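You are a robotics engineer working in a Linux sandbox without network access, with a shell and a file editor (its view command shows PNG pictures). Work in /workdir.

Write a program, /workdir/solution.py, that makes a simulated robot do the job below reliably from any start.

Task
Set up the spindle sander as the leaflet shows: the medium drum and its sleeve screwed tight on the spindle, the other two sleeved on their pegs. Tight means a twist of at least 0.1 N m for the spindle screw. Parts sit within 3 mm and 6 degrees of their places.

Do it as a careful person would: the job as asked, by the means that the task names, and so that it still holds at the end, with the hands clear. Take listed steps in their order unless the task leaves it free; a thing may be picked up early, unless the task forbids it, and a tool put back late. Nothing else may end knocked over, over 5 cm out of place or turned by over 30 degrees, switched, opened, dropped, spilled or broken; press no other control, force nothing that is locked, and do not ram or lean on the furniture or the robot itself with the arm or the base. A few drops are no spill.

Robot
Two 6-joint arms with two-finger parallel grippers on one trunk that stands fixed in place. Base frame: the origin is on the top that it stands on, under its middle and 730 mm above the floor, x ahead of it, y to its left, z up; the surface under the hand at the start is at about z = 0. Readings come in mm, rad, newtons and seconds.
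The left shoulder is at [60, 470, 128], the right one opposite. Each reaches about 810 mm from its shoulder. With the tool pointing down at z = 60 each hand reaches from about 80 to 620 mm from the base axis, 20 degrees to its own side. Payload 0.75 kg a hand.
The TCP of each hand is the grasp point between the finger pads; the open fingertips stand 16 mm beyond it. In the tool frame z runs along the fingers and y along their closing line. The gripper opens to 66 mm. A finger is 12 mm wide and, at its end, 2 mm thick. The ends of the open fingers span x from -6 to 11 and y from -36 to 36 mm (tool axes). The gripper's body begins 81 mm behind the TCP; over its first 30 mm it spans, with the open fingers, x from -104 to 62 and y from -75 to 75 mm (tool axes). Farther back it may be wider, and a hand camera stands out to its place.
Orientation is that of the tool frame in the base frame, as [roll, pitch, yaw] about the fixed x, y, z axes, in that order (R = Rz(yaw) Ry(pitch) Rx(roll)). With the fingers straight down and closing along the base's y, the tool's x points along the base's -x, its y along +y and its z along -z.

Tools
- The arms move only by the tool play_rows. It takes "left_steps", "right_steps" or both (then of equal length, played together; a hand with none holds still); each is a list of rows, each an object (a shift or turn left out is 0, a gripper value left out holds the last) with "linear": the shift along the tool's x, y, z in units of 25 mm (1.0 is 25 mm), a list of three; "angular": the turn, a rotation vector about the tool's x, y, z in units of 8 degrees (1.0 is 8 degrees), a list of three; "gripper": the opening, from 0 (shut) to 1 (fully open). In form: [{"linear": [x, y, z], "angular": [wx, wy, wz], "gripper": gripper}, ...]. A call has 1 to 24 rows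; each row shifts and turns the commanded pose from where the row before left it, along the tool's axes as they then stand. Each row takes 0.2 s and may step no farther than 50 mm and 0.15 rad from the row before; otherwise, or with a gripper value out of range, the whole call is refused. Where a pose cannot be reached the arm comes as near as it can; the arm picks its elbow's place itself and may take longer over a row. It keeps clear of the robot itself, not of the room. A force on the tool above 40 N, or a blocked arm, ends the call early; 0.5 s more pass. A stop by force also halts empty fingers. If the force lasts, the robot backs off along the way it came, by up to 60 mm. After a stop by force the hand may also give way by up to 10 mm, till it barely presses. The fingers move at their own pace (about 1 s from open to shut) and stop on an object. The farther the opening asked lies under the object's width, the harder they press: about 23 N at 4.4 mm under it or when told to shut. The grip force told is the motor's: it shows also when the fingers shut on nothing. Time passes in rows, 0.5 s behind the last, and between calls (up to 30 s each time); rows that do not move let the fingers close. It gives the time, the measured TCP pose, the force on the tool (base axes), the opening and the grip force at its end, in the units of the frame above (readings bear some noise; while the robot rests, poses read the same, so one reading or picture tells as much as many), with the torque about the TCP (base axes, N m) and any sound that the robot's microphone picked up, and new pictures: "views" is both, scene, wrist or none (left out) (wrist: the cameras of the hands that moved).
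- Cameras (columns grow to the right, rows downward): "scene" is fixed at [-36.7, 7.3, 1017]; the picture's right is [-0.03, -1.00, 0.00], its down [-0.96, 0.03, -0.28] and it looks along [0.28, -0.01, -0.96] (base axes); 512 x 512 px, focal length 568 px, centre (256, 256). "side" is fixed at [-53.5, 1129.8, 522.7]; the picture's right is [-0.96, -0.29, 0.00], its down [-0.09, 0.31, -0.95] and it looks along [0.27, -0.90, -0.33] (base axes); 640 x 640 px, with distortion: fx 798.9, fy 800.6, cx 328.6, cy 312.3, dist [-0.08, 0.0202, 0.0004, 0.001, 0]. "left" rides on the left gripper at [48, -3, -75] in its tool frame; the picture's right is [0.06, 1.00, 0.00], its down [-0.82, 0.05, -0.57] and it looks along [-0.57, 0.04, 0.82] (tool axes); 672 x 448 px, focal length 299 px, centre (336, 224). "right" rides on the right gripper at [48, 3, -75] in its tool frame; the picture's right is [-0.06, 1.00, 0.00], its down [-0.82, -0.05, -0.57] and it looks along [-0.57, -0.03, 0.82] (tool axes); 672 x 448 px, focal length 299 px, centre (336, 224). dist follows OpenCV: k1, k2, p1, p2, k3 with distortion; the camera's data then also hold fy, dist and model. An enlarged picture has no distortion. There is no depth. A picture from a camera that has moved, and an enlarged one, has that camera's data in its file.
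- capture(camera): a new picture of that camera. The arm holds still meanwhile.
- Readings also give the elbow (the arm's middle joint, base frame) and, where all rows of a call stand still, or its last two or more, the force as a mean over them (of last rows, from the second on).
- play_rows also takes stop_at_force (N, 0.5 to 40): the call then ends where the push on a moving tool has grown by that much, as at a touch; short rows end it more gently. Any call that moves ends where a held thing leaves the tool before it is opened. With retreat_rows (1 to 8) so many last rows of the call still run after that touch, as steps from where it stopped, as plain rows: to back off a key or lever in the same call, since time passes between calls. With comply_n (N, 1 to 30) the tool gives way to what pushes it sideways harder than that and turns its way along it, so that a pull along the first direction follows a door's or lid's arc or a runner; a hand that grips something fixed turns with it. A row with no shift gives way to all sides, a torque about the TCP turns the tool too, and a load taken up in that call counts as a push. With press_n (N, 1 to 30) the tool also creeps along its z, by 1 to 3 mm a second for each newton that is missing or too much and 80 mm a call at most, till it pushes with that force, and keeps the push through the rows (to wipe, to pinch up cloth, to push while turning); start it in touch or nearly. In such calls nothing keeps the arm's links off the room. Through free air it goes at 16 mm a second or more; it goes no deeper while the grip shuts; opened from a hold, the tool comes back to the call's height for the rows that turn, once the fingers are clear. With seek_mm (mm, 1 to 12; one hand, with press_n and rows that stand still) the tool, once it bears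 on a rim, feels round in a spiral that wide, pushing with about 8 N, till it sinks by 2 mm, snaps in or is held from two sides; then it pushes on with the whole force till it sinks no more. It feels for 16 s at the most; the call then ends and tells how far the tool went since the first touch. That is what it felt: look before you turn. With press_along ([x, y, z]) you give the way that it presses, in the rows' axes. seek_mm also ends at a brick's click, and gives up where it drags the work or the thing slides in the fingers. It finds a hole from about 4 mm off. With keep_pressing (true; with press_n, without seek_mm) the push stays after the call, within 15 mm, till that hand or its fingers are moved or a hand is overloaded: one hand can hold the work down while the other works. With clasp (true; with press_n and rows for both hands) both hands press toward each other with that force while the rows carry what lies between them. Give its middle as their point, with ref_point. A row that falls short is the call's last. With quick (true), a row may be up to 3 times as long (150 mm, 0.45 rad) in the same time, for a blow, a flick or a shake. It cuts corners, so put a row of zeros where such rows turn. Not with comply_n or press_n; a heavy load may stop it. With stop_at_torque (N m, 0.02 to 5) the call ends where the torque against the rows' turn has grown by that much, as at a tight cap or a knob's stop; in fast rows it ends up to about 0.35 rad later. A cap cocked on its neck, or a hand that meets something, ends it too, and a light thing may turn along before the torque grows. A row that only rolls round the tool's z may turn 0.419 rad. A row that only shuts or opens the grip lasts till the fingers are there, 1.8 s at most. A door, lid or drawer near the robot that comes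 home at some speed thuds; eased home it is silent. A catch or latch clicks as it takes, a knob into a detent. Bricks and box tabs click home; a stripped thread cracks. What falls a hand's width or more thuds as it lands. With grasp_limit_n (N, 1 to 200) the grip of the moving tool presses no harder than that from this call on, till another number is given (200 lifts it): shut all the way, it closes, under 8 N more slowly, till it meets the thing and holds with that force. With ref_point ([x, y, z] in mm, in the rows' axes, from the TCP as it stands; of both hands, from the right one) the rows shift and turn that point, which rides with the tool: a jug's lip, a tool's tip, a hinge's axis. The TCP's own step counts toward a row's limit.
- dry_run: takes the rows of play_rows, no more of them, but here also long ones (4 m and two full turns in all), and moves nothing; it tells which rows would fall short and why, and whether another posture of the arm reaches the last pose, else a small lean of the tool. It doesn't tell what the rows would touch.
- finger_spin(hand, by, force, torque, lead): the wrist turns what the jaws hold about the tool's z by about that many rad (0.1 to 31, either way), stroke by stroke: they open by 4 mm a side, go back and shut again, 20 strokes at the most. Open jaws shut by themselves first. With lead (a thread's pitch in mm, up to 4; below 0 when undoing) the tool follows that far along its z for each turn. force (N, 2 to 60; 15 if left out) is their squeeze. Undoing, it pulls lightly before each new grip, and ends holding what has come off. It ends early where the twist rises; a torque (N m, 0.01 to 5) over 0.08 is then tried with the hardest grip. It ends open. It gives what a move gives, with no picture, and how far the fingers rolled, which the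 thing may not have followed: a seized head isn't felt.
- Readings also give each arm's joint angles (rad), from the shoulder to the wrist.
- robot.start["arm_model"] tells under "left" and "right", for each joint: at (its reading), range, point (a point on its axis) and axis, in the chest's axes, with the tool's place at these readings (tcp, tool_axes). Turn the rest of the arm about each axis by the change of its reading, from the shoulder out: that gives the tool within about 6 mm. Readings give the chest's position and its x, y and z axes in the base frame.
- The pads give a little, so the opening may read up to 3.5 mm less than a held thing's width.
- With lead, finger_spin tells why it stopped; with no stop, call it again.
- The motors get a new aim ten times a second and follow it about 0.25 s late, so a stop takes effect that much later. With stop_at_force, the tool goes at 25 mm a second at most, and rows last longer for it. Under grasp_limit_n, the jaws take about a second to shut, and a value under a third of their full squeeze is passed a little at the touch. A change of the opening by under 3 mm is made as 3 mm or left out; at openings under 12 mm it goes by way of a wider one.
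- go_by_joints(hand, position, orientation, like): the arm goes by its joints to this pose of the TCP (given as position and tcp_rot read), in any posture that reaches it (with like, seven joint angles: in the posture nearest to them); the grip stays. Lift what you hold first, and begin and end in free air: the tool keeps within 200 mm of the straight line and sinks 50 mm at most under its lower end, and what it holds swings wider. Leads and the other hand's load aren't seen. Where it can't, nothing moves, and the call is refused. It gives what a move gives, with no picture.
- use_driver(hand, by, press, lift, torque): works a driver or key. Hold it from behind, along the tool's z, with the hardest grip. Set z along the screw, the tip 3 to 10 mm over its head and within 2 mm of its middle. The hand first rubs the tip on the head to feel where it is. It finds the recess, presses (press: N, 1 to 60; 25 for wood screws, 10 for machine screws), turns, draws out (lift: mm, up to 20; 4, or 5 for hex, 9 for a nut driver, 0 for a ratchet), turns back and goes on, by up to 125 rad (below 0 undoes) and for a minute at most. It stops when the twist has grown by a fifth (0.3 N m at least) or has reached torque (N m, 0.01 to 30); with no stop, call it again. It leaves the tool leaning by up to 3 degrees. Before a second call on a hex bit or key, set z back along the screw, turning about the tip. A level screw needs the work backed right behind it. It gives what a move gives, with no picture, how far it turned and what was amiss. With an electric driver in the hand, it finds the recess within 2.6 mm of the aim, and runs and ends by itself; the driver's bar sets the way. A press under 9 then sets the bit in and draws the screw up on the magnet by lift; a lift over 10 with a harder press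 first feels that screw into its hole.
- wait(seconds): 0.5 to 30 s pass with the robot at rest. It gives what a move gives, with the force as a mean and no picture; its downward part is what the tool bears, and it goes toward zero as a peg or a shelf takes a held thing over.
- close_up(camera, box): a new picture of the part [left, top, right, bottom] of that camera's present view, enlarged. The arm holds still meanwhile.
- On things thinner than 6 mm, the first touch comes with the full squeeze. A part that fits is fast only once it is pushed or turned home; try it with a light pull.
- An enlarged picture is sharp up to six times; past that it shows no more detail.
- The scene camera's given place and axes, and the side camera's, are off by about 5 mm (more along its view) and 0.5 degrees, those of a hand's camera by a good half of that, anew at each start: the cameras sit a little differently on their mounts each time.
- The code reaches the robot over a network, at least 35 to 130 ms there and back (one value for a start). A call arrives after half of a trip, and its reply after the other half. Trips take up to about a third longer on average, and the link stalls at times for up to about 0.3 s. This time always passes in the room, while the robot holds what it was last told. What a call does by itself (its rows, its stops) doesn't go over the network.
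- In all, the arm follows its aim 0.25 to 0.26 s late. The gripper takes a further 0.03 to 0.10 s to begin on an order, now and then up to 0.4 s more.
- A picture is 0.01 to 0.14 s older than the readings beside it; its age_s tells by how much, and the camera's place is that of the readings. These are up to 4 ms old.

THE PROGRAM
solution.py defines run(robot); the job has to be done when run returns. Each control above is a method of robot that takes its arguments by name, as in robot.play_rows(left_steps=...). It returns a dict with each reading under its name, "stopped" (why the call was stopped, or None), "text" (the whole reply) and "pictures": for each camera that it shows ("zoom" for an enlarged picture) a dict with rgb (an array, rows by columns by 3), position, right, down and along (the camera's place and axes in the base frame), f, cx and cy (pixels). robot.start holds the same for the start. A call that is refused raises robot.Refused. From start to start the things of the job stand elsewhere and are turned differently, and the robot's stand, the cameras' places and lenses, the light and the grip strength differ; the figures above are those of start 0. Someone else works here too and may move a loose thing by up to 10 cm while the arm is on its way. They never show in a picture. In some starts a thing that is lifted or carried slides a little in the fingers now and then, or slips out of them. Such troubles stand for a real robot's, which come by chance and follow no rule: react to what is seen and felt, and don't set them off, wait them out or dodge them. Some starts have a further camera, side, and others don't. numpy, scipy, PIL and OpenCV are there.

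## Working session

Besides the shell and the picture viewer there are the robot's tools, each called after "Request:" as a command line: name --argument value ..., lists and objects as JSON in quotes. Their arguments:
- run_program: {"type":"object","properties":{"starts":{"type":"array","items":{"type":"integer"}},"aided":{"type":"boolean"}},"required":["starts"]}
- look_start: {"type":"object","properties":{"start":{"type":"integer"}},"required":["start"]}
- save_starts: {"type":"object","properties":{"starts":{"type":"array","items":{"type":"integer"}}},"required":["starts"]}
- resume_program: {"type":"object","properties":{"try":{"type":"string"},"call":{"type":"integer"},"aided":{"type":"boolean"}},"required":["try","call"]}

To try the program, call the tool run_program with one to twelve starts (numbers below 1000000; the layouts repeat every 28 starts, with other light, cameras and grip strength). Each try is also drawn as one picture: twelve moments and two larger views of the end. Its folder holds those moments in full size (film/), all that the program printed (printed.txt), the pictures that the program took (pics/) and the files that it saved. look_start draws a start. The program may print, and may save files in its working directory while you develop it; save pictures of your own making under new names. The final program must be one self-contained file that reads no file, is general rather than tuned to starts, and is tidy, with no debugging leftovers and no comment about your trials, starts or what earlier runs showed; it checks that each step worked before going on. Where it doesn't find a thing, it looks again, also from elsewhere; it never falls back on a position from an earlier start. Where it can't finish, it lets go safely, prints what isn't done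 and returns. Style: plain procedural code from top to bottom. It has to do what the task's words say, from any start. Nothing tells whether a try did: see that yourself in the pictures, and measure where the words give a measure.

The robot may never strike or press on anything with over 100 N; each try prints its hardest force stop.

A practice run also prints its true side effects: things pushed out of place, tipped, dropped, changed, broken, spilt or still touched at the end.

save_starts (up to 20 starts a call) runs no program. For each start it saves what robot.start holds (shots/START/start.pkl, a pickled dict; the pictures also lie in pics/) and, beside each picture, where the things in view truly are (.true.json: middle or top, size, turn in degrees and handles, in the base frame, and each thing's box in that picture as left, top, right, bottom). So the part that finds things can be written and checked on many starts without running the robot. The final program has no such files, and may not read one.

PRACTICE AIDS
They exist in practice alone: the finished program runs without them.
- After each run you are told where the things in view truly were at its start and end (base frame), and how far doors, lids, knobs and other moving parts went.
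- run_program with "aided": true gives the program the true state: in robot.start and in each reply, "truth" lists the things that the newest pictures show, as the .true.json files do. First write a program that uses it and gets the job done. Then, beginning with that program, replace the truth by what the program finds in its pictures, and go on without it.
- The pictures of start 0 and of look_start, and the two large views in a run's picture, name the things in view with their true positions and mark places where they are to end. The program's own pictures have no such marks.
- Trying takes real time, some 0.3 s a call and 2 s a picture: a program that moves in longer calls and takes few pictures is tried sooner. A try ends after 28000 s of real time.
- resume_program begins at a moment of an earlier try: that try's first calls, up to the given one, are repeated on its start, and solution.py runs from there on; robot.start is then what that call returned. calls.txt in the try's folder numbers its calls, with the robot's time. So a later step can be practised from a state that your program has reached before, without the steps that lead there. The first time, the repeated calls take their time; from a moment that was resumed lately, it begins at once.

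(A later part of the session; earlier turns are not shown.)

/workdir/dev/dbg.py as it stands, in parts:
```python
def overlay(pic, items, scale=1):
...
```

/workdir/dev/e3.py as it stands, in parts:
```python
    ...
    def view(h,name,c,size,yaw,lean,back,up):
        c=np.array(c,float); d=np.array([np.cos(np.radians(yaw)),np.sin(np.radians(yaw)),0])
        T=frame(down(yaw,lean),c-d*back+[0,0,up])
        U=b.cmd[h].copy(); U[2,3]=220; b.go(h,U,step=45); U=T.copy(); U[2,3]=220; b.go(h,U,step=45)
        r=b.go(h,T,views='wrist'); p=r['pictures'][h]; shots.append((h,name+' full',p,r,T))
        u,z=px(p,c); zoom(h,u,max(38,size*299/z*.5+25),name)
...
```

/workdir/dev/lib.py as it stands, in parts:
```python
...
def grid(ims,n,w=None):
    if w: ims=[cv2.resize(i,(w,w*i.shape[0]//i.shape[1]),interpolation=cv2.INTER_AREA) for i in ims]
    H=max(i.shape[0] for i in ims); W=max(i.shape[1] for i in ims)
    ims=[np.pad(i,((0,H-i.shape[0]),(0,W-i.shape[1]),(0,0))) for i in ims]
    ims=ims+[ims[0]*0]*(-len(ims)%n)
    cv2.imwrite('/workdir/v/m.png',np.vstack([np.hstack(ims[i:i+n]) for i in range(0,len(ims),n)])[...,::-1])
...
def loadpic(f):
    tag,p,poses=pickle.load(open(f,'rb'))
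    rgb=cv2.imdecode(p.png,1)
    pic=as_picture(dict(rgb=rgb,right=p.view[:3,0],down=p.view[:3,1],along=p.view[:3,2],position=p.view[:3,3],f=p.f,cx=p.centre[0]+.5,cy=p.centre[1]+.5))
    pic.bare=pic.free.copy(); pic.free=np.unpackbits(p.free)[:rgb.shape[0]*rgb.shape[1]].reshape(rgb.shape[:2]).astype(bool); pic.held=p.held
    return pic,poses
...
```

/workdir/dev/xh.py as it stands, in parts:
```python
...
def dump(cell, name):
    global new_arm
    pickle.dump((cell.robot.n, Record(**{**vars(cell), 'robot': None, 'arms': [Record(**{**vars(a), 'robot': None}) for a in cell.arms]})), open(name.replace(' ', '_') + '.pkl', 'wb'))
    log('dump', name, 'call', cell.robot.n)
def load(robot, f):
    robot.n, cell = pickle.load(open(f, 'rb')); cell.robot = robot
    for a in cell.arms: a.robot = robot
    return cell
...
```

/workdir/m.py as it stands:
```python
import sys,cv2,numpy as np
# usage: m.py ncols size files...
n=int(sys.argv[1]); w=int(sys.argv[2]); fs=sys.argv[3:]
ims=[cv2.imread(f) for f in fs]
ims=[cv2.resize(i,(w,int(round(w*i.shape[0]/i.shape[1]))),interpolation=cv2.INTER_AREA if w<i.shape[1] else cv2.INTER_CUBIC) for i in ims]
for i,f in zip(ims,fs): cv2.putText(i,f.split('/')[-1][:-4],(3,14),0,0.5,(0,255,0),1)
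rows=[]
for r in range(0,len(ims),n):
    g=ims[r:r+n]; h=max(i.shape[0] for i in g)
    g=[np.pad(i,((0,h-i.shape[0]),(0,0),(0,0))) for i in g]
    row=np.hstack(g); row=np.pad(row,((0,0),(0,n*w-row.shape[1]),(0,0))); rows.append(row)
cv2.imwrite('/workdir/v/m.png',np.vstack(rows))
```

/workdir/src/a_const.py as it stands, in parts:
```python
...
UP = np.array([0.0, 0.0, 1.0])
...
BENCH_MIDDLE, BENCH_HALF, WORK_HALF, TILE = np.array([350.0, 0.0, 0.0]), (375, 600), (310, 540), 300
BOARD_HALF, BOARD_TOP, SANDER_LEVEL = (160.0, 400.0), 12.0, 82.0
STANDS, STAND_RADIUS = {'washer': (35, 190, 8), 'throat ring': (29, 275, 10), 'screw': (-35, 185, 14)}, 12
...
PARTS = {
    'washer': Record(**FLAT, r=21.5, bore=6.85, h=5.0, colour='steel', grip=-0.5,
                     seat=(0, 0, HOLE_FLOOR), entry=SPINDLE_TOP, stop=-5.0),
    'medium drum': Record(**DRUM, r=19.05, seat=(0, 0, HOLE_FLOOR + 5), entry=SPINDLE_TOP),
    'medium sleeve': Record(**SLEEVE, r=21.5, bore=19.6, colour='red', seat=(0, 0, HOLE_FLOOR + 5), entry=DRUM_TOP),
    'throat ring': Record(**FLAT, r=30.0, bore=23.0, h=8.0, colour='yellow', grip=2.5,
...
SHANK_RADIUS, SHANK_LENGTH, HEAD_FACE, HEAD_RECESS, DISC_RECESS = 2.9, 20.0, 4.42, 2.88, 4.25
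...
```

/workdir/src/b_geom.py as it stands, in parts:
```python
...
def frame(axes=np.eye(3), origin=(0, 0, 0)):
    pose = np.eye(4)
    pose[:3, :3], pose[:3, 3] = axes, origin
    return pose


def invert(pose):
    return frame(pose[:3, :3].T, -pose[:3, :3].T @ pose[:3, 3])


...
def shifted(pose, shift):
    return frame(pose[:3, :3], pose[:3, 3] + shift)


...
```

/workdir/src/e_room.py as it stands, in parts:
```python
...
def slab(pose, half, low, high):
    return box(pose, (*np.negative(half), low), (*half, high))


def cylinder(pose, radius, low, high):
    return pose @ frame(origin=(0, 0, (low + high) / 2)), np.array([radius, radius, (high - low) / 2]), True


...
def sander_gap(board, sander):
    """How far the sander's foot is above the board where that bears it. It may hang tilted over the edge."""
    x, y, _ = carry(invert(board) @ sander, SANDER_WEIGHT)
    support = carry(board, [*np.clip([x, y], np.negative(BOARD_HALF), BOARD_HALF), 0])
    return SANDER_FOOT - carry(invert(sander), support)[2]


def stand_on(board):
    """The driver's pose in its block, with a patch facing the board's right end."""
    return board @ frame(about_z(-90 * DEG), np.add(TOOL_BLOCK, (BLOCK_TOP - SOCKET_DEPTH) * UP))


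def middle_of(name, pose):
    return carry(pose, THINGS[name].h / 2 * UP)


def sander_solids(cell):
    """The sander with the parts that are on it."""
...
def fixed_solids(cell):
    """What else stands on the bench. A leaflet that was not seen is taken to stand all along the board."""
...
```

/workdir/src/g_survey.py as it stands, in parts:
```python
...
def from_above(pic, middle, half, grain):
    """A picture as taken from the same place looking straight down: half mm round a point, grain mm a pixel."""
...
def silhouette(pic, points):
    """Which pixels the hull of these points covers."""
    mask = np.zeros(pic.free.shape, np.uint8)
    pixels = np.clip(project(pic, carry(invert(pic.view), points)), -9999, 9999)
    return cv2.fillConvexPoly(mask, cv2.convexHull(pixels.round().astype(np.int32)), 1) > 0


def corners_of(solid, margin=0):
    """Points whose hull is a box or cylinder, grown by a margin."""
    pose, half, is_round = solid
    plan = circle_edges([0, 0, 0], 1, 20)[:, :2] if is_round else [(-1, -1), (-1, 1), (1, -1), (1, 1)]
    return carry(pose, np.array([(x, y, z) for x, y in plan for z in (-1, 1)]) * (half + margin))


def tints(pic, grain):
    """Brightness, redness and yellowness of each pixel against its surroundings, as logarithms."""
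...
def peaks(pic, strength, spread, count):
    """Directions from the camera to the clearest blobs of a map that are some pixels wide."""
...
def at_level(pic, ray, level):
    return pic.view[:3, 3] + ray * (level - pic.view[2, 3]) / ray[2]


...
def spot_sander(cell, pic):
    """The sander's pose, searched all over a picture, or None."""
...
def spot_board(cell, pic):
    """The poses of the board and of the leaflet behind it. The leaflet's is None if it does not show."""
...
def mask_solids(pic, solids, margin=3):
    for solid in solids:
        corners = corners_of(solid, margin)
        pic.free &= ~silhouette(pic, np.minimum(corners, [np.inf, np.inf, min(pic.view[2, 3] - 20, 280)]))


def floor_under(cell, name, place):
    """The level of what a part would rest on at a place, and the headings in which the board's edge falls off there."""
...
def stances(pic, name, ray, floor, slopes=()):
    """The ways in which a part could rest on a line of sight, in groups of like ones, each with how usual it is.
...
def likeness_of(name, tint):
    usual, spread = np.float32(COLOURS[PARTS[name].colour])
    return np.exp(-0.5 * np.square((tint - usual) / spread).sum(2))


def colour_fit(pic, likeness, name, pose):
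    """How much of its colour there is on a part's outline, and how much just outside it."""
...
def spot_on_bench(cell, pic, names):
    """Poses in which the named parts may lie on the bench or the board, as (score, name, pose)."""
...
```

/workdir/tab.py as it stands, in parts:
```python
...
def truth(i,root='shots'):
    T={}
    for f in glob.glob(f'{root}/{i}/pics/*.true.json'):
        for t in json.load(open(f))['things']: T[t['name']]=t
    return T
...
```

```bash
cd /workdir && cat dev/lib.py dev/dbg.py dev/s2.py; ls runs/040_start116 | grep -v "^d[0-9]"; cat src/c_edges.py
```

```text
import glob,pickle,sys,json; sys.path.insert(0,"/workdir")
for f in sorted(glob.glob('/workdir/src/*.py'))+['/workdir/dev/dbg.py']: exec(compile(open(f).read(),f,'exec'))
def grid(ims,n,w=None):
    if w: ims=[cv2.resize(i,(w,w*i.shape[0]//i.shape[1]),interpolation=cv2.INTER_AREA) for i in ims]
    H=max(i.shape[0] for i in ims); W=max(i.shape[1] for i in ims)
    ims=[np.pad(i,((0,H-i.shape[0]),(0,W-i.shape[1]),(0,0))) for i in ims]
    ims=ims+[ims[0]*0]*(-len(ims)%n)
    cv2.imwrite('/workdir/v/m.png',np.vstack([np.hstack(ims[i:i+n]) for i in range(0,len(ims),n)])[...,::-1])
TN={'washer':'bottom washer','medium drum':'medium rubber drum','medium sleeve':'medium sanding sleeve','throat ring':'throat ring','clamp disc':'clamp disc','screw':'spindle screw','large drum':'large rubber drum','small drum':'small rubber drum','large sleeve':'large sanding sleeve','small sleeve':'small sanding sleeve'}
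def loadpic(f):
    tag,p,poses=pickle.load(open(f,'rb'))
    rgb=cv2.imdecode(p.png,1)
    pic=as_picture(dict(rgb=rgb,right=p.view[:3,0],down=p.view[:3,1],along=p.view[:3,2],position=p.view[:3,3],f=p.f,cx=p.centre[0]+.5,cy=p.centre[1]+.5))
    pic.bare=pic.free.copy(); pic.free=np.unpackbits(p.free)[:rgb.shape[0]*rgb.shape[1]].reshape(rgb.shape[:2]).astype(bool); pic.held=p.held
    return pic,poses
def sub(f,a,b,c=1):
    s=open(f).read(); assert a in s,(f,a); open(f,'w').write(s.replace(a,b,c))


def overlay(pic, items, scale=1):
    im = cv2.resize(np.clip(255 * (pic.rgb / 255.) ** 0.75, 0, 255).astype(np.uint8), None, fx=scale, fy=scale, interpolation=cv2.INTER_CUBIC)
    for k, (pose, outline, held) in enumerate(items):
        e = visible_edges(pic, pose, outline, held)
        for u in project(pic, carry(pose, e[:, :3])):
            cv2.circle(im, (int(((u[0] + .5) * scale - .5) * 16), int(((u[1] + .5) * scale - .5) * 16)), 14, [(0, 255, 255), (255, 0, 255), (0, 255, 0)][k % 3], -1, cv2.LINE_AA, 4)
    return im


DBG = Record(n=0, verbose=False, keep=True, more={})
import builtins


def log(*a):
    with open('log.txt', 'a') as f: builtins.print(*a, file=f)

np.set_printoptions(precision=2, suppress=True, linewidth=170)


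def savepic(pic, f):
    import pickle
    pickle.dump(('bench', Record(f=pic.f, centre=pic.centre, view=pic.view, held=None, png=cv2.imencode('.png', pic.rgb)[1], free=np.packbits(pic.free)), []), open(f, 'wb'))


def show(tag, pic, items):
    DBG.n += 1
    cv2.imwrite('d%03d_%s.jpg' % (DBG.n, tag.replace(' ', '_')), overlay(pic, items)[..., ::-1], [cv2.IMWRITE_JPEG_QUALITY, 90])
    if items and DBG.keep:
        import pickle
        pickle.dump((tag, Record(f=pic.f, centre=pic.centre, view=pic.view, held=pic.held, png=cv2.imencode('.png', pic.rgb)[1], free=np.packbits(pic.free)), [i[0] for i in items]), open('d%03d.pkl' % DBG.n, 'wb'))
    return DBG.n
exec(open('/workdir/dev/lib.py').read())
from tab import truth
import time
out=[]
def log(*a): out.append(' '.join(map(str,a)))
ims=[]
for f in sorted(sum([glob.glob(a) for a in sys.argv[1:]],[])):
    t0=time.time(); out.clear()
    pic,_=loadpic(f); i=int(f.split('start')[1].split('/')[0]); T=truth(i%28)
    cell=Record(fitted=[],parts={},arms=[]); cell.misses={n:[] for n in PARTS}; cell.sander=spot_sander(cell,pic)
    s=T['spindle sander']; R=about_z(s['yaw']*DEG); e=carry(cell.sander,[47.5,0,0])-s['centre']
    cell.board,cell.leaflet=spot_board(cell,pic); b=T.get('spindle sander board'); cell.stand=cell.driver=stand_on(cell.board)
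    t1=time.time(); found=spot_parts(cell,pic,list(PARTS))
    print(i,i%28,out[0][:60],e.round(),'tilt',(cell.sander[:2,2]/DEG).round(1),s['tilt'],*out[1:],(cell.board[:3,3]-b['centre']).round() if b else '',round(t1-t0),round(time.time()-t1))
    o=[]
    for n in PARTS:
        ch=sorted([(c[0],np.linalg.norm((middle_of(n,c[2])-T[TN[n]]['centre'])),np.arccos(abs(c[2][2,2]))/DEG) for c in DBG.choices if c[1]==n])[::-1]
        good=[c for c in ch if c[1]<28 and abs(c[2]-min(T[TN[n]]['tilt'],180-T[TN[n]]['tilt']))<20]; bad=[c for c in ch if c not in good]
        ok=n in found and np.linalg.norm(middle_of(n,found[n])-T[TN[n]]['centre'])<28
        o.append('%s%.2f/%.2f(%d)'%('' if ok else '!!'+n,good[0][0] if good else 0,bad[0][0] if bad else 0,good[0][1] if good else 99))
    print('   ',*o)
    top=DBG.top; top.free[:]=True; B=invert(top.view)
    items=[(B@cell.board,board_edges,True),(B@cell.sander,sander_edges,True)]+([(B@cell.leaflet,leaflet_edges,True)] if cell.leaflet is not None else [])+[(B@p,lambda e,n=n:part_edges(n,e),True) for n,p in found.items()]
    ims.append(overlay(top,items))
grid(ims[:6],2)
bench378.pkl
bench418.pkl
bench474.pkl
bench496.pkl
bench534.pkl
bench569.pkl
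bench6.pkl
bench609.pkl
calls.txt
clamp_disc.pkl
film
film.png
large_drum.pkl
large_sleeve.pkl
log.txt
medium_drum.pkl
medium_sleeve.pkl
pics
printed.txt
ready.pkl
screw.pkl
small_drum.pkl
small_sleeve.pkl
solution.py
throat_ring.pkl
tighten.pkl
washer.pkl


# ---------------------------------------------------------------- outlines: rows of point and tangent

def line_edges(a, b, count):
    a, b = np.array(a, float), np.array(b, float)
    steps = (np.arange(count)[:, None] + 0.5) / count
    return np.c_[a + steps * (b - a), np.tile(unit(b - a), (count, 1))]


def circle_edges(centre, radius, count):
    angles = (np.arange(count) + 0.5) * 2 * np.pi / count
    c, s = np.cos(angles), np.sin(angles)
    return np.c_[centre + radius * np.c_[c, s, 0 * c], -s, c, 0 * c]


def flank_edges(centre, radius, low, high, eye, count):
    """The two straight sides of an upright cylinder as they show from the eye."""
    dx, dy = eye[0] - centre[0], eye[1] - centre[1]
    if np.hypot(dx, dy) < radius + 1:
        return np.zeros((0, 6))
    angles = np.arctan2(dy, dx) + np.array([-1, 1]) * np.arccos(radius / np.hypot(dx, dy))
    feet = np.array(centre[:2]) + radius * np.c_[np.cos(angles), np.sin(angles)]
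    return np.vstack([line_edges([*foot, low], [*foot, high], count) for foot in feet])


def behind_cylinder(points, eye, radius, low, high):
    """Which points an upright cylinder about the z axis hides from the eye."""
    ray = eye - points
    rise = np.where(np.abs(ray[:, 2]) < 1e-6, 1e-6, ray[:, 2])
    ends = np.sort(np.c_[low - points[:, 2], high - points[:, 2]] / rise[:, None], axis=1)
    first, last = np.maximum(ends[:, 0], 0), np.minimum(ends[:, 1], 1)
    nearest = -(points[:, :2] * ray[:, :2]).sum(1) / ((ray[:, :2] ** 2).sum(1) + 1e-9)
    closest = points[:, :2] + np.clip(nearest, first, last)[:, None] * ray[:, :2]
    return (first < last) & (np.linalg.norm(closest, axis=1) < radius)


def rim_edges(profile, eye, count):
    """Where the circles of a turned profile, given as (radius, z) corners, are outline from the eye."""
    profile = np.array(profile, float)
    faces = np.diff(profile, axis=0)
    found = []
    for (radius, z), before, after in zip(profile[1:-1], faces[:-1], faces[1:]):
        edges = circle_edges([0, 0, z], radius, count)
        ray = eye - edges[:, :3]
        outward = (ray[:, :2] * edges[:, :2]).sum(1) / radius
        facing = [face[1] * outward - face[0] * ray[:, 2] for face in (before, after)]
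        found.append(edges[facing[0] * facing[1] < 0])
    return np.vstack(found)


def screw_edges(eye, shank=True):
    part = PARTS['screw']
    head = np.vstack([rim_edges([(0, SHANK_LENGTH), (part.r, SHANK_LENGTH), (part.r, part.h - 1.3),
                                 (HEAD_FACE, part.h), (0, part.h)], eye, 28),
                      flank_edges((0, 0), part.r, SHANK_LENGTH, part.h - 1.3, eye, 2)])
    if eye[2] > part.h + 0.25 * np.hypot(*eye[:2]):
        face = circle_edges([0, 0, part.h], HEAD_FACE, 22)
        head = np.vstack([head, face[face[:, :2] @ eye[:2] > 0], circle_edges([0, 0, part.h], HEAD_RECESS, 16)])
    if not shank:
        return head
    shank = np.vstack([rim_edges([(0, 0), (SHANK_RADIUS - part.rim, 0), (SHANK_RADIUS, part.rim),
                                  (SHANK_RADIUS, SHANK_LENGTH)], eye, 24),
                       flank_edges((0, 0), SHANK_RADIUS, 1, SHANK_LENGTH - 0.5, eye, 16)])
    return np.vstack([shank[~behind_cylinder(shank[:, :3], eye, part.r + 0.2, SHANK_LENGTH, part.h)],
                      head[~behind_cylinder(head[:, :3], eye, SHANK_RADIUS + 0.2, 0, SHANK_LENGTH)]])


def part_edges(name, eye):
    """A part's outline and the mouth of its bore as they show from the eye, in the part's frame."""
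    if name == 'screw':
        return screw_edges(eye)
    p = PARTS[name]
    edges = [rim_edges([(0, 0), (p.r - p.rim, 0), (p.r, p.rim), (p.r, p.h - p.rim), (p.r - p.rim, p.h), (0, p.h)],
                       eye, 56),
             flank_edges((0, 0), p.r, p.rim, p.h - p.rim, eye, max(1, int(p.h / 4)))]
    if not -5 < eye[2] < p.h + 5:
        near, far = (p.h - p.mouth, p.mouth) if eye[2] > 0 else (p.mouth, p.h - p.mouth)
        far = DISC_RECESS if name == 'clamp disc' else far
        bore = circle_edges([0, 0, far], p.bore, int(20 + p.bore))
        through = bore[:, :2] + (eye[:2] - bore[:, :2]) * (near - far) / (eye[2] - far)
        edges += [circle_edges([0, 0, near], p.bore, int(12 + p.bore)),
                  bore[np.linalg.norm(through, axis=1) < p.bore - 0.5]]
    if p.colour in METALS:
        level = p.h if eye[2] > 0 else 0
        face = circle_edges([0, 0, level], p.r - p.rim, 56)
        edges += [face[face[:, :2] @ eye[:2] > p.r ** 2], circle_edges([0, 0, level], p.bore + p.mouth, 16)]
    return np.vstack(edges)


def behind_handle(points, eye):
    """Which points the driver's handle hides from an eye that faces its patch."""
    flat = DRIVER.r - HANDLE_ROUND
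    return np.any([behind_cylinder(points - [flat, y, 0], eye - [flat, y, 0], HANDLE_ROUND + 0.3, HANDLE_LOW + 5, DRIVER.h)
                   for y in np.linspace(-flat, flat, 7)], axis=0)


def driver_edges(eye, lowest=0, patched=True):
    """The driver's outline above a level, as it shows from an eye on its x side, which may bear a patch."""
    flat, low, high = DRIVER.r - HANDLE_ROUND, HANDLE_LOW + HANDLE_ROUND, DRIVER.h - HANDLE_ROUND
    sides = np.vstack([flank_edges((x, y), HANDLE_ROUND, low, high, eye, 20) for x in (-flat, flat) for y in (-flat, flat)])
    bearing = (sides[:, 1] - eye[1]) / (eye[0] - sides[:, 0])
    edges = [sides[(bearing > bearing.max() - 1e-9) | (bearing < bearing.min() + 1e-9)]]
    for z, outward in ((low, -1), (high, 1)):
        corner = np.array([flat if outward * (eye[2] - z) < HANDLE_ROUND else -flat, 0, z])
        ray = unit((eye - corner) * [1, 0, 1])
        end = corner + outward * HANDLE_ROUND * np.array([-ray[2], 0, ray[0]])
        edges.append(line_edges(end - [0, flat, 0], end + [0, flat, 0], 14))
    if patched:
        patch = [(DRIVER.r + 0.3, side * PATCH_HALF, z)
                 for side, z in ((-1, PATCH_LOW), (1, PATCH_LOW), (1, PATCH_TOP), (-1, PATCH_TOP))]
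        edges += [line_edges(a, b, 14) for a, b in zip(patch, np.roll(patch, 1, 0))]
    rims = np.vstack([circle_edges([0, 0, NOSE_LOW], NOSE_RADIUS, 40), circle_edges([0, 0, POINT_TOP], BIT_RADIUS, 20)])
    shaft = np.vstack([flank_edges((0, 0), SHAFT_RADIUS, BIT_TOP, NOSE_LOW, eye, 24),
                       flank_edges((0, 0), BIT_RADIUS, POINT_TOP + 2, BIT_TOP, eye, 6)])
    shaft = shaft[~behind_cylinder(shaft[:, :3], eye, NOSE_RADIUS + 0.5, NOSE_LOW, low)]
    below = np.vstack([rims[rims[:, 0] > 0], shaft])
    return np.vstack([*edges, below[(below[:, 2] > lowest) & ~behind_handle(below[:, :3], eye)]])


def handle_outline(lowest, patched):
    """The driver's outline about the place where it is gripped."""
    middle = DRIVER.grip * UP
    return lambda eye: driver_edges(eye + middle, lowest, patched) - np.r_[middle, 0, 0, 0]


def table_levels(slant):
    """The levels at which a side of the table shows an edge when seen at that slant from outside."""
    return [0, TABLE_UNDER] if slant > 0.25 else [0]


def past_table(edges, eye):
    """Those of the sander's edges that its table does not hide from the eye."""
    through = edges[:, :2] + (eye[:2] - edges[:, :2]) * (HOLE_FLOOR / 2 - edges[:, 2:3]) / (eye[2] - edges[:, 2:3])
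    return edges[(edges[:, 2] > HOLE_FLOOR / 2) | (np.abs(through) > np.add(TABLE_HALF, 4)).any(1)]


def sander_edges(eye, fitted=(), held=''):
    """The sander's sharp edges that show from the eye with the fitted parts on it, and a held sleeve's drum."""
    a, b = TABLE_HALF
    edges = []
    for s in (-1, 1):
        edges += [line_edges([s * a, -b, z], [s * a, b, z], 24) for z in table_levels((s * eye[0] - a) / eye[2])]
        edges += [line_edges([-a, s * b, z], [a, s * b, z], 24) for z in table_levels((s * eye[1] - b) / eye[2])]
    hole = circle_edges([0, 0, 0], HOLE_RADIUS, 44)
    edges.append(hole[((eye[:2] - hole[:, :2]) * hole[:, :2]).sum(1) > -HOLE_RADIUS * 35])
    if 'medium drum' not in fitted:
        edges.append(circle_edges([0, 0, SPINDLE_TOP - 0.5], 3.15, 14))
    low = [circle_edges([*LARGE_PEG, PAD_TOP], LARGE_PAD, 36), circle_edges([*SMALL_PEG, PAD_TOP], SMALL_PAD, 26)]
    if eye[0] < PLATE_END:
        low.append(line_edges([PLATE_END, -62, PLATE_TOP - 1.5], [PLATE_END, 62, PLATE_TOP - 1.5], 14))
    for s in (-1, 1):
        if s * eye[1] < PLATE_HALF:
            low.append(line_edges([90, s * PLATE_HALF, PLATE_TOP - 1.5], [172, s * PLATE_HALF, PLATE_TOP - 1.5], 9))
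    edges = np.vstack(edges + [past_table(np.vstack(low), eye)])
    posts = [((0, 0), SPINDLE_RADIUS, HOLE_FLOOR, SPINDLE_TOP - 3), (LARGE_PEG, SPINDLE_RADIUS, PLATE_TOP, PEG_TOP),
             (SMALL_PEG, SPINDLE_RADIUS, PLATE_TOP, PEG_TOP)]
    posts += [(p.seat[:2], p.r, p.seat[2], p.seat[2] + p.h) for p in map(PARTS.get, fitted) if p.h > 30]
    for (x, y), radius, bottom, top in posts:
        edges = edges[~behind_cylinder(edges[:, :3] - [x, y, 0], eye - [x, y, 0], radius + 1, bottom, top)]
    if held.endswith('sleeve'):
        drum, seat = held.replace('sleeve', 'drum'), PARTS[held].seat
        edges = np.vstack([edges, past_table(part_edges(drum, eye - seat) + [*seat, 0, 0, 0], eye)])
    return edges


def rectangle_edges(centre, half, spacing):
    corners = np.add(centre, np.array([[-1, -1, 0], [1, -1, 0], [1, 1, 0], [-1, 1, 0]]) * [*half, 0])
    return np.vstack([line_edges(a, b, int(np.linalg.norm(b - a) / spacing)) for a, b in zip(corners, np.roll(corners, 1, 0))])


def board_edges(eye):
    return np.vstack([rectangle_edges([0, 0, 0], BOARD_HALF, 14),
                      rectangle_edges(TOOL_BLOCK + BLOCK_TOP * UP, BLOCK_HALF, 14)])


def leaflet_edges(eye):
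    """The lower part of the leaflet's border, about the middle of its foot."""
    left, right, upward = [0, LEAFLET_HALF, 0], [0, -LEAFLET_HALF, 0], about_y(LEAFLET_LEAN) @ (120 * UP)
    return np.vstack([line_edges(left, right, 40), line_edges(left, left + upward, 20), line_edges(right, right + upward, 20)])


def finger_corners(opening, side):
    """The line that bounds a finger in its hand's camera: outer edge, tip and inner edge, in tool axes."""
    y = opening / 2 + np.array([15.9, 1.1, 0, 0, 3.5])
    return np.c_[[13.6, 8, 8, -2, -14.4], side * y, [-13.6, 16.4, 16.4, 16.2, -18.8]]


def finger_edges(opening):
    corners = [finger_corners(opening, side) for side in (-1, 1)]
    return np.vstack([line_edges(c[i], c[i + 1], count) for c in corners for i, count in ((0, 14), (2, 8), (3, 14))])


# ---------------------------------------------------------------- matching outlines to pictures

def project(pic, points):
    """Pixels of points given in the camera's frame."""
    return points[..., :2] / np.maximum(points[..., 2:], 1e-3) * pic.f + pic.centre


def project_edges(pic, pose, edges):
    """Pixels and unit tangents of a thing's edges, for its pose in the camera's frame."""
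    pixels = project(pic, carry(pose, edges[:, :3]))
    return pixels, unit(project(pic, carry(pose, edges[:, :3] + 0.1 * edges[:, 3:])) - pixels)


def in_sight(pic, points, held=True):
    """Which points, in the camera's frame, lie in the picture and behind neither fingers nor held part."""
    pixels = np.round(np.clip(project(pic, points), -1e4, 1e4)).astype(int)
    rows, columns = pic.free.shape
    seen = (points[:, 2] > 20) & (pixels >= 0).all(1) & (pixels < [columns, rows]).all(1)
    seen[seen] = pic.free[pixels[seen, 1], pixels[seen, 0]]
    if held and pic.held is not None:
        part, back = THINGS[pic.held[0]], invert(pic.held[1])
        points, eye = carry(back, points), back[:3, 3]
        seen &= ~behind_cylinder(points, eye, SHAFT_RADIUS + 0.5 if part is DRIVER else part.r + 1.5, -1, part.h + 1)
        if part is DRIVER:
            seen &= ~behind_handle(points, eye)
    return seen


def visible_edges(pic, pose, outline, held=True):
    edges = outline(invert(pose)[:3, 3])
    return edges[in_sight(pic, carry(pose, edges[:, :3]), held)]


def sample(image, pixels):
    return cv2.remap(image, pixels.astype(np.float32), None, cv2.INTER_LINEAR, borderMode=cv2.BORDER_REPLICATE)


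def search_across(pic, pixels, tangents, reach):
    """For each pixel the normal, the way along it to the clearest colour step, and that step's size."""
    normals = tangents[:, ::-1] * [1, -1]
    offsets = np.arange(-reach - 1.5, reach + 1.6, 0.5)
    grid = pixels[:, None] + offsets[None, :, None] * normals[:, None]
    profile = sum(sample(pic.image, grid + k * tangents[:, None]) for k in (-1.2, 0, 1.2)) / 3
    step = np.linalg.norm(profile[:, 4:] - profile[:, :-4], axis=2)
    before, here, after = step[:, :-2], step[:, 1:-1], step[:, 2:]
    offsets = offsets[3:-3]
    peaks = here * (here >= before) * (here >= after)
    best = np.argmax(np.sqrt(peaks) * np.exp(-0.5 * (offsets / reach) ** 2), axis=1)
    a, b, c, size = (values[np.arange(len(best)), best] for values in (before, here, after, peaks))
    return normals, offsets[best] + 0.25 * np.clip((a - c) / np.minimum(a - 2 * b + c, -1e-6), -1, 1), size


def fit_outline(pic, pose, outline, doubt, reaches=(6, 4, 3, 2), held=True):
    """Refines a pose in the camera's frame. doubt gives the leeway of its six numbers, in its own axes.

    Returns the pose, the share of the visible outline that lies on an edge, and how many points do.
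    """
    start, share, count = pose, 0.0, 0
    stiffness = np.diag(1 / np.square(doubt))
    for reach in reaches:
        edges = visible_edges(pic, pose, outline, held)
        if len(edges) < 12:
            return pose, 0.0, 0
        pixels, tangents = project_edges(pic, pose, edges)
        normals, offsets, size = search_across(pic, pixels, tangents, reach)
        goal = (pixels * normals).sum(1) + offsets
        trust = np.clip((size - 3) / 12, 0, 1)
        for width in (reach / 2, reach / 3, reach / 4, reach / 4):
            points = carry(pose, edges[:, :3])
            miss = (project(pic, points) * normals).sum(1) - goal
            depth = points[:, 2:]
            slope = np.c_[normals, -(points[:, :2] * normals).sum(1) / depth[:, 0]] * pic.f / depth @ pose[:3, :3]
            jacobian = np.c_[slope, np.cross(edges[:, :3], slope)]
            weight = trust / (1 + (miss / width) ** 2) ** 2
            strayed = invert(start) @ pose
            pull = stiffness @ np.r_[strayed[:3, 3], turn_vector(strayed[:3, :3])]
            pose = pose @ nudge(-np.linalg.solve(jacobian.T @ (weight[:, None] * jacobian) + stiffness,
                                                 jacobian.T @ (weight * miss) + pull))
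        count = int(((np.abs(miss) < 1.0) & (size > 5)).sum())
        share = count / len(edges)
    return pose, share, count


def edge_maps(pic):
    """For eight directions, how clearly the picture shows an edge that runs that way."""
    if pic.maps is None:
        image = cv2.GaussianBlur(pic.image, (0, 0), 1.2)
        across, down = cv2.Sobel(image, -1, 1, 0) / 8, cv2.Sobel(image, -1, 0, 1) / 8
        xx, xy, yy = (across * across).sum(2), (across * down).sum(2), (down * down).sum(2)
        slopes = [np.sqrt(np.maximum(s * s * xx - 2 * s * c * xy + c * c * yy, 0))
                  for c, s in zip(np.cos(np.arange(8) * np.pi / 8), np.sin(np.arange(8) * np.pi / 8))]
        maps = np.array([np.clip(slopes[i] - slopes[(i + 4) % 8] - 0.5, 0, None) for i in range(8)], np.float32)
        pic.maps = np.pad(maps / (maps + 3) * pic.free, ((0, 0), (1, 1), (1, 1)))
    return pic.maps


def edge_support(pic, pixels, tangents, shifts):
    """The mean edge clarity under the pixels for each of the shifts."""
    maps = edge_maps(pic)
    way = np.round(np.arctan2(tangents[:, 1], tangents[:, 0]) / np.pi * 8).astype(int) % 8
    at = np.round(pixels).astype(int)[None] + shifts[:, None] + 1
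    columns, rows = np.clip(at[..., 0], 0, maps.shape[2] - 1), np.clip(at[..., 1], 0, maps.shape[1] - 1)
    return maps[way[None], rows, columns].mean(1)


def slide_outline(pic, poses, outline, reach, held=True):
    """Slides each candidate pose over the picture by up to reach pixels; returns the best match."""
    steps = np.arange(-(reach // 2) * 2, reach + 1, 2).astype(int)
    shifts = np.stack(np.meshgrid(steps, steps), -1).reshape(-1, 2)
    best, found = -1.0, poses[0]
    for pose in poses:
        edges = visible_edges(pic, pose, outline, held)
        if len(edges) < 12:
            continue
        support = edge_support(pic, *project_edges(pic, pose, edges), shifts)
        support *= 1 - 0.1 * (shifts ** 2).sum(1) / reach ** 2
        if support.max() > best:
            middle = carry(pose, edges[:, :3].mean(0))
            moved = middle + np.append(shifts[support.argmax()] * middle[2] / pic.f, 0)
            best, found = support.max(), shifted(pose, moved - middle)
    return found


def variants(pose, centre, scales=(1,), turns=((0, 0, 0),)):
    """A pose moved along the line of sight to its centre and turned about that centre, in its own axes."""
    middle = carry(pose, centre)
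    return [shifted(pose @ frame(turn(v), centre - turn(v) @ centre), (scale - 1) * middle)
            for scale in scales for v in turns]


def as_picture(raw):
    """A picture ready for matching, with its camera's pose as told."""
    u, _, v = np.linalg.svd(np.array([raw['right'], raw['down'], raw['along']], float).T)
    rgb = np.ascontiguousarray(raw['rgb'])
    free = np.zeros(rgb.shape[:2], bool)
    free[3:-3, 3:-3] = True
    gain = np.clip(110 / max(np.percentile(rgb, 70), 1), 1, 2.5)
    return Record(rgb=rgb, image=cv2.GaussianBlur(rgb.astype(np.float32), (0, 0), 0.7) * np.float32(gain),
                  f=raw['f'], centre=np.array([raw['cx'], raw['cy']]) - 0.5, view=frame(u @ v, raw['position']),
                  free=free, held=None, maps=None)


def mask_fingers(pic, mount, opening):
    mask = np.zeros(pic.free.shape, np.uint8)
    for side in (-1, 1):
        c = project(pic, carry(invert(mount), finger_corners(opening, side)))
        below = c[4] + 8 * (c[4] - c[3])
        polygon = np.vstack([c, below, [side * 6000, below[1]], [side * 6000, c[0, 1]]])
        cv2.fillPoly(mask, [polygon.round().astype(np.int32)], 1)
    margin = 2 * int(2 + pic.f / 200) + 1
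    pic.free &= cv2.dilate(mask, np.ones((margin, margin), np.uint8)) == 0


def nominal_mount(hand):
    s = SIDE[hand]
    u, _, v = np.linalg.svd(np.array([[0.0597 * s, 0.9982, 0], [-0.8167, 0.0488 * s, -0.575],
                                      [-0.574, 0.0343 * s, 0.818]]).T)
    return frame(u @ v, [47.5, -3.0 * s, -75.3])
```

```bash
cd /workdir && cat > dev/s6.py <<'E'
exec(open('/workdir/dev/lib.py').read())
from tab import truth
import time,os
def log(*a): pass
fs=[min(glob.glob(d+'/bench*.pkl'),key=lambda f:int('0'+f.split('bench')[1][:-4])) for d in sorted(glob.glob('runs/017*')+glob.glob('runs/036*')+glob.glob('runs/04[01]*')) if glob.glob(d+'/bench*.pkl')]
cells={}
if os.path.exists('dev/cells.pkl'): cells=pickle.load(open('dev/cells.pkl','rb'))
for f in fs:
    if f in cells: continue
    pic,_=loadpic(f)
    cell=Record(fitted=[],parts={},arms=[]); cell.misses={n:[] for n in PARTS}; cell.sander=spot_sander(cell,pic)
    cell.board,cell.leaflet=spot_board(cell,pic); cell.stand=cell.driver=stand_on(cell.board); cell.sander=shifted(cell.sander,-sander_gap(cell.board,cell.sander)*UP)
    cells[f]=cell
pickle.dump(cells,open('dev/cells.pkl','wb')); print(len(cells))
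E
time python3 dev/s6.py; cat > dev/s7.py <<'E'
exec(open('/workdir/dev/lib.py').read())
from tab import truth
def log(*a): pass
cells=pickle.load(open('dev/cells.pkl','rb')); ims=[]; res=[]
for f,cell in cells.items():
    pic,_=loadpic(f); i=int(f.split('start')[1].split('/')[0]); T=truth(i%28)['spindle screw']['centre']
    ch=sorted(spot_on_bench(cell,pic,['screw']),key=lambda c:-c[0])
    good=[c for c in ch if np.linalg.norm(middle_of('screw',c[2])-T)<25]; bad=[c for c in ch if np.linalg.norm(middle_of('screw',c[2])-T)>=25]
    g=good[0][0] if good else 0; res.append((g,bad[0][0],i,cell.leaflet is not None))
    near=from_above(pic,middle_of('screw',good[0][2]) if good else np.array(T,float),28,0.35); im=overlay(near,[]); cv2.putText(im,'%d %.2f/%.2f'%(i,g,bad[0][0]),(2,14),0,.45,(0,255,0)); ims.append(im)
o=np.argsort([r[0]-r[1] for r in res]); grid([ims[k] for k in o][:40],10); print([(res[k][2],round(res[k][0],2),round(res[k][1],2),res[k][3]) for k in o][:14])
E
time python3 dev/s7.py
```

```text
40
[(89, 0, np.float64(0.2), True), (137, np.float64(0.19), np.float64(0.24), True), (116, np.float64(0.16), np.float64(0.17), True), (33, np.float64(0.2), np.float64(0.2), True), (93, np.float64(0.3), np.float64(0.26), True), (50, np.float64(0.31), np.float64(0.24), True), (124, np.float64(0.39), np.float64(0.33), True), (37, np.float64(0.3), np.float64(0.21), True), (91, np.float64(0.34), np.float64(0.25), True), (129, np.float64(0.3), np.float64(0.17), True), (94, np.float64(0.28), np.float64(0.14), True), (130, np.float64(0.27), np.float64(0.12), True), (87, np.float64(0.33), np.float64(0.18), True), (139, np.float64(0.39), np.float64(0.23), True)]
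real	1m40.480s
user	1m37.441s
sys	0m3.179s

real	0m52.202s
user	0m51.723s
sys	0m1.379s
```

View /workdir/v/m.png

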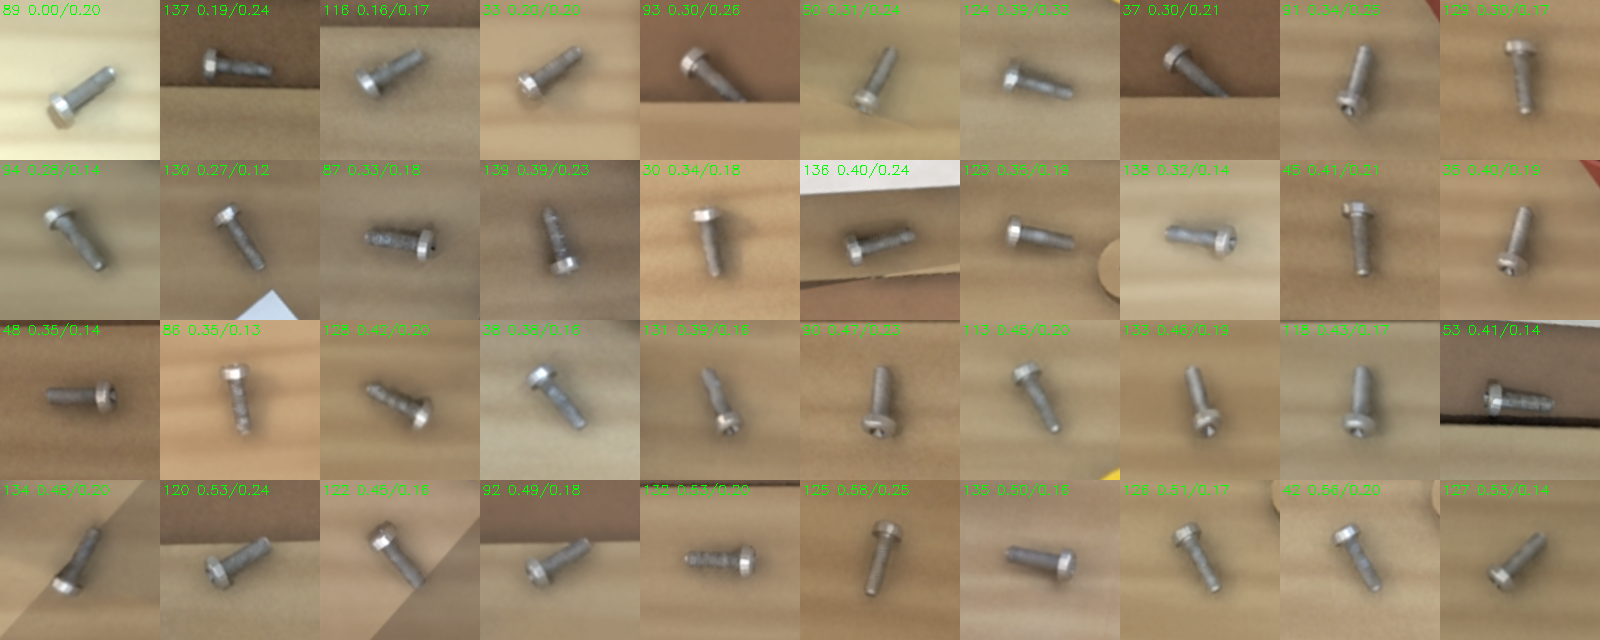

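```bash
cd /workdir && cat > dev/n1.py <<'E'
def body_of(pic, name, pose, margin=0):
    part = PARTS[name]
    pieces = [(SHANK_RADIUS, 0, SHANK_LENGTH), (part.r, SHANK_LENGTH, part.h)] if name == 'screw' else [(part.r, 0, part.h)]
    return np.any([silhouette(pic, corners_of(cylinder(pose, *piece), margin)) for piece in pieces], 0)


def slide_body(pic, name, guesses, reach):
    """Slides each guess over a view from above. Returns the pose whose body stands out best, and how well from 0 to 1."""
    logs = np.dstack([np.ones_like(pic.image[..., 0]), np.log(pic.image + 3) - np.log(pic.image + 3).mean((0, 1))])
    layers = logs * pic.free[..., None]
    products = (layers[..., None] * logs[..., None, :]).reshape(*logs.shape[:2], 16)
    best = None, 0
    for pose in guesses:
        body, window = (np.float32(body_of(pic, name, pose, margin)[reach:-reach, reach:-reach]) for margin in (0, MARG))
        inside = np.dstack([cv2.matchTemplate(np.ascontiguousarray(layers[..., i]), body, cv2.TM_CCORR) for i in range(4)]).astype(float)
        moments = np.dstack([cv2.matchTemplate(np.ascontiguousarray(products[..., i]), window, cv2.TM_CCORR) for i in range(16)]).astype(float).reshape(*inside.shape, 4)
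        count = moments[..., 0, 0] + 1
        explained = (inside * np.linalg.solve(moments + np.diag([1, *[NOISE**2 * window.sum()] * 3]), inside[..., None])[..., 0]).sum(2) - inside[..., 0] ** 2 / count
        share = explained / (body.sum() * (1 - body.sum() / window.sum()))
        if share.max() > best[1]:
            row, column = np.unravel_index(share.argmax(), share.shape)
            grain = (pic.view[2, 3] - middle_of(name, pose)[2]) / pic.f
            best = shifted(pose, pic.view[:3, :2] @ [column - reach, row - reach] * grain), share.max()
    return best
MARG,NOISE=5,0.02
def spot_screw(cell,pic):
    name='screw'
    top = from_above(pic, BENCH_MIDDLE + 30 * UP, np.add(WORK_HALF, 90), 1.2)
    hiding = sander_solids(cell) + fixed_solids(cell)
    hiding.append(cylinder(cell.board @ frame(origin=(*STANDS['screw'][:2], 0)), STAND_RADIUS, 0, STANDS['screw'][2]))
    mask_solids(top, hiding)
    top.free &= silhouette(top, corners_of(slab(frame(origin=cell.board[:3, 3] * [0, 1, 0] + BENCH_MIDDLE), BENCH_HALF, 0, 0)))
    tint, found = tints(top, 1.2), []
    likeness = likeness_of(name, tint)
    for k,ray in enumerate(peaks(top, likeness, 0.6 * PARTS[name].r + 1, 30)):
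        groups = stances(top, name, ray, *floor_under(cell, name, at_level(top, ray, BOARD_TOP + 5)))
        near = from_above(pic, middle_of(name, groups[0][1][0]), 30, 0.8); mask_solids(near, hiding)
        pose, share = slide_body(near, name, groups[0][1], 12)
        if pose is None: continue
        inner, outer = colour_fit(top, likeness, name, pose)
        found.append((share, inner, outer, k, pose))
    return found
E
cat > dev/s8.py <<'E'
exec(open('/workdir/dev/lib.py').read()); exec(open('/workdir/dev/n1.py').read())
from tab import truth
def log(*a): pass
cells=pickle.load(open('dev/cells.pkl','rb')); ims=[]; res=[]; allc=[]
for f,cell in cells.items():
    pic,_=loadpic(f); i=int(f.split('start')[1].split('/')[0]); T=truth(i%28)['spindle screw']['centre']
    ch=sorted(spot_screw(cell,pic),key=lambda c:-c[0]*np.sqrt(max(c[1]-c[2],0)))
    good=[c for c in ch if np.linalg.norm(middle_of('screw',c[4])-T)<25]; bad=[c for c in ch if np.linalg.norm(middle_of('screw',c[4])-T)>=25]
    allc.append((i,[c[:4] for c in good],[c[:4] for c in bad])); pair=[]
    for c in (good[0] if good else bad[1],bad[0]):
        near=from_above(pic,middle_of('screw',c[4]),24,0.35); im=overlay(near,[(invert(near.view)@c[4],screw_edges,True)]); cv2.putText(im,'%d %.2f %.1f %.1f %d'%(i,*c[:4]),(2,14),0,.4,(0,255,0)); pair.append(im)
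    ims.append(np.hstack(pair)); res.append((good[0][0] if good else 0)-bad[0][0])
pickle.dump(allc,open('dev/allc.pkl','wb'))
o=np.argsort(res); grid([ims[k] for k in o][:30],6)
E
time python3 dev/s8.py
```

```text
real	3m28.225s
user	3m26.346s
sys	0m2.267s
```

View /workdir/v/m.png

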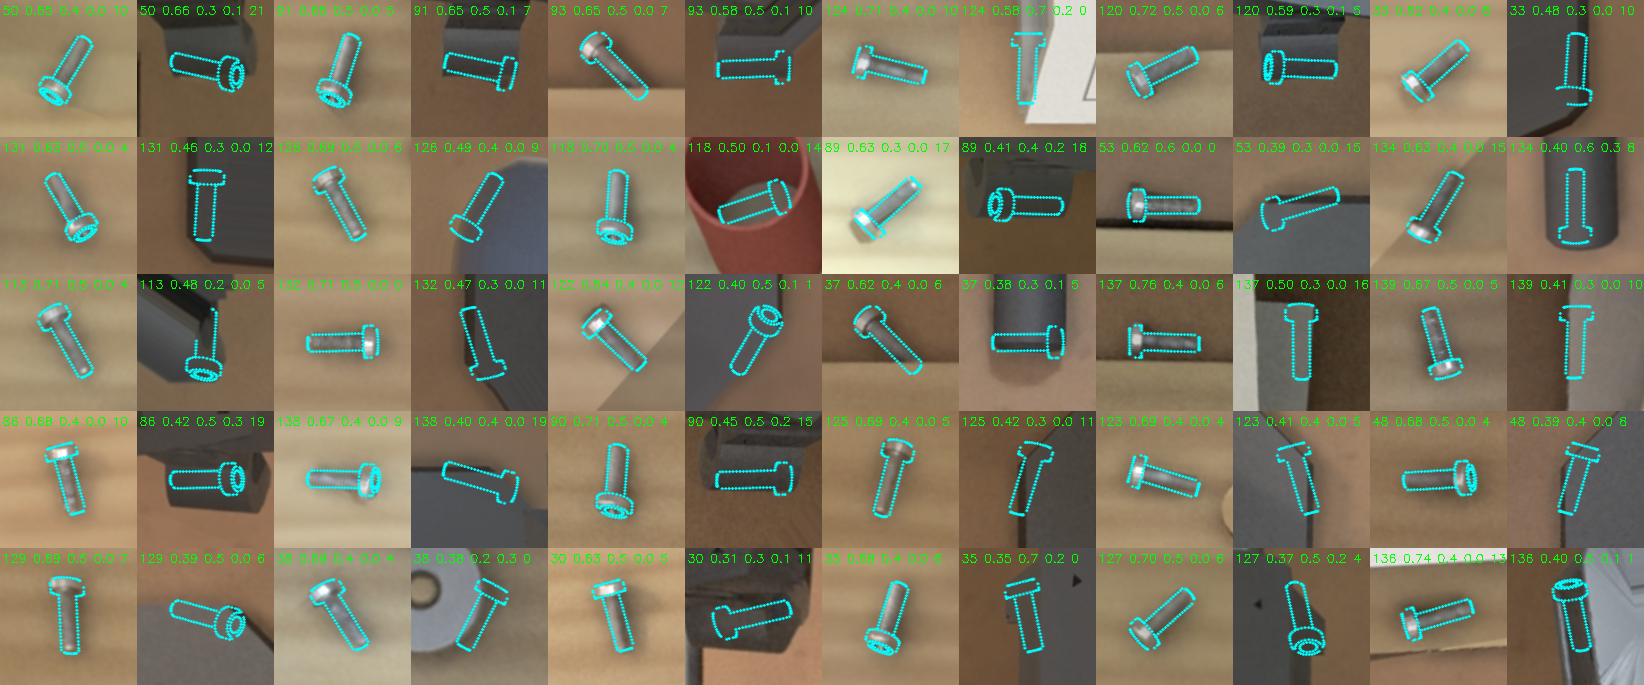

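```bash
cd /workdir && A=runs/041_start136; B=runs/041_start133; C=runs/041_start132; python3 m.py 4 440 $A/d074*.jpg $A/d075*.jpg $A/d078*.jpg $A/d079*.jpg $B/d065*.jpg $B/d067*.jpg $B/d069*.jpg $B/d070*.jpg $C/d079*.jpg $C/d082*.jpg $C/d090*.jpg $C/d092*.jpg
```

```text
(no output)
```

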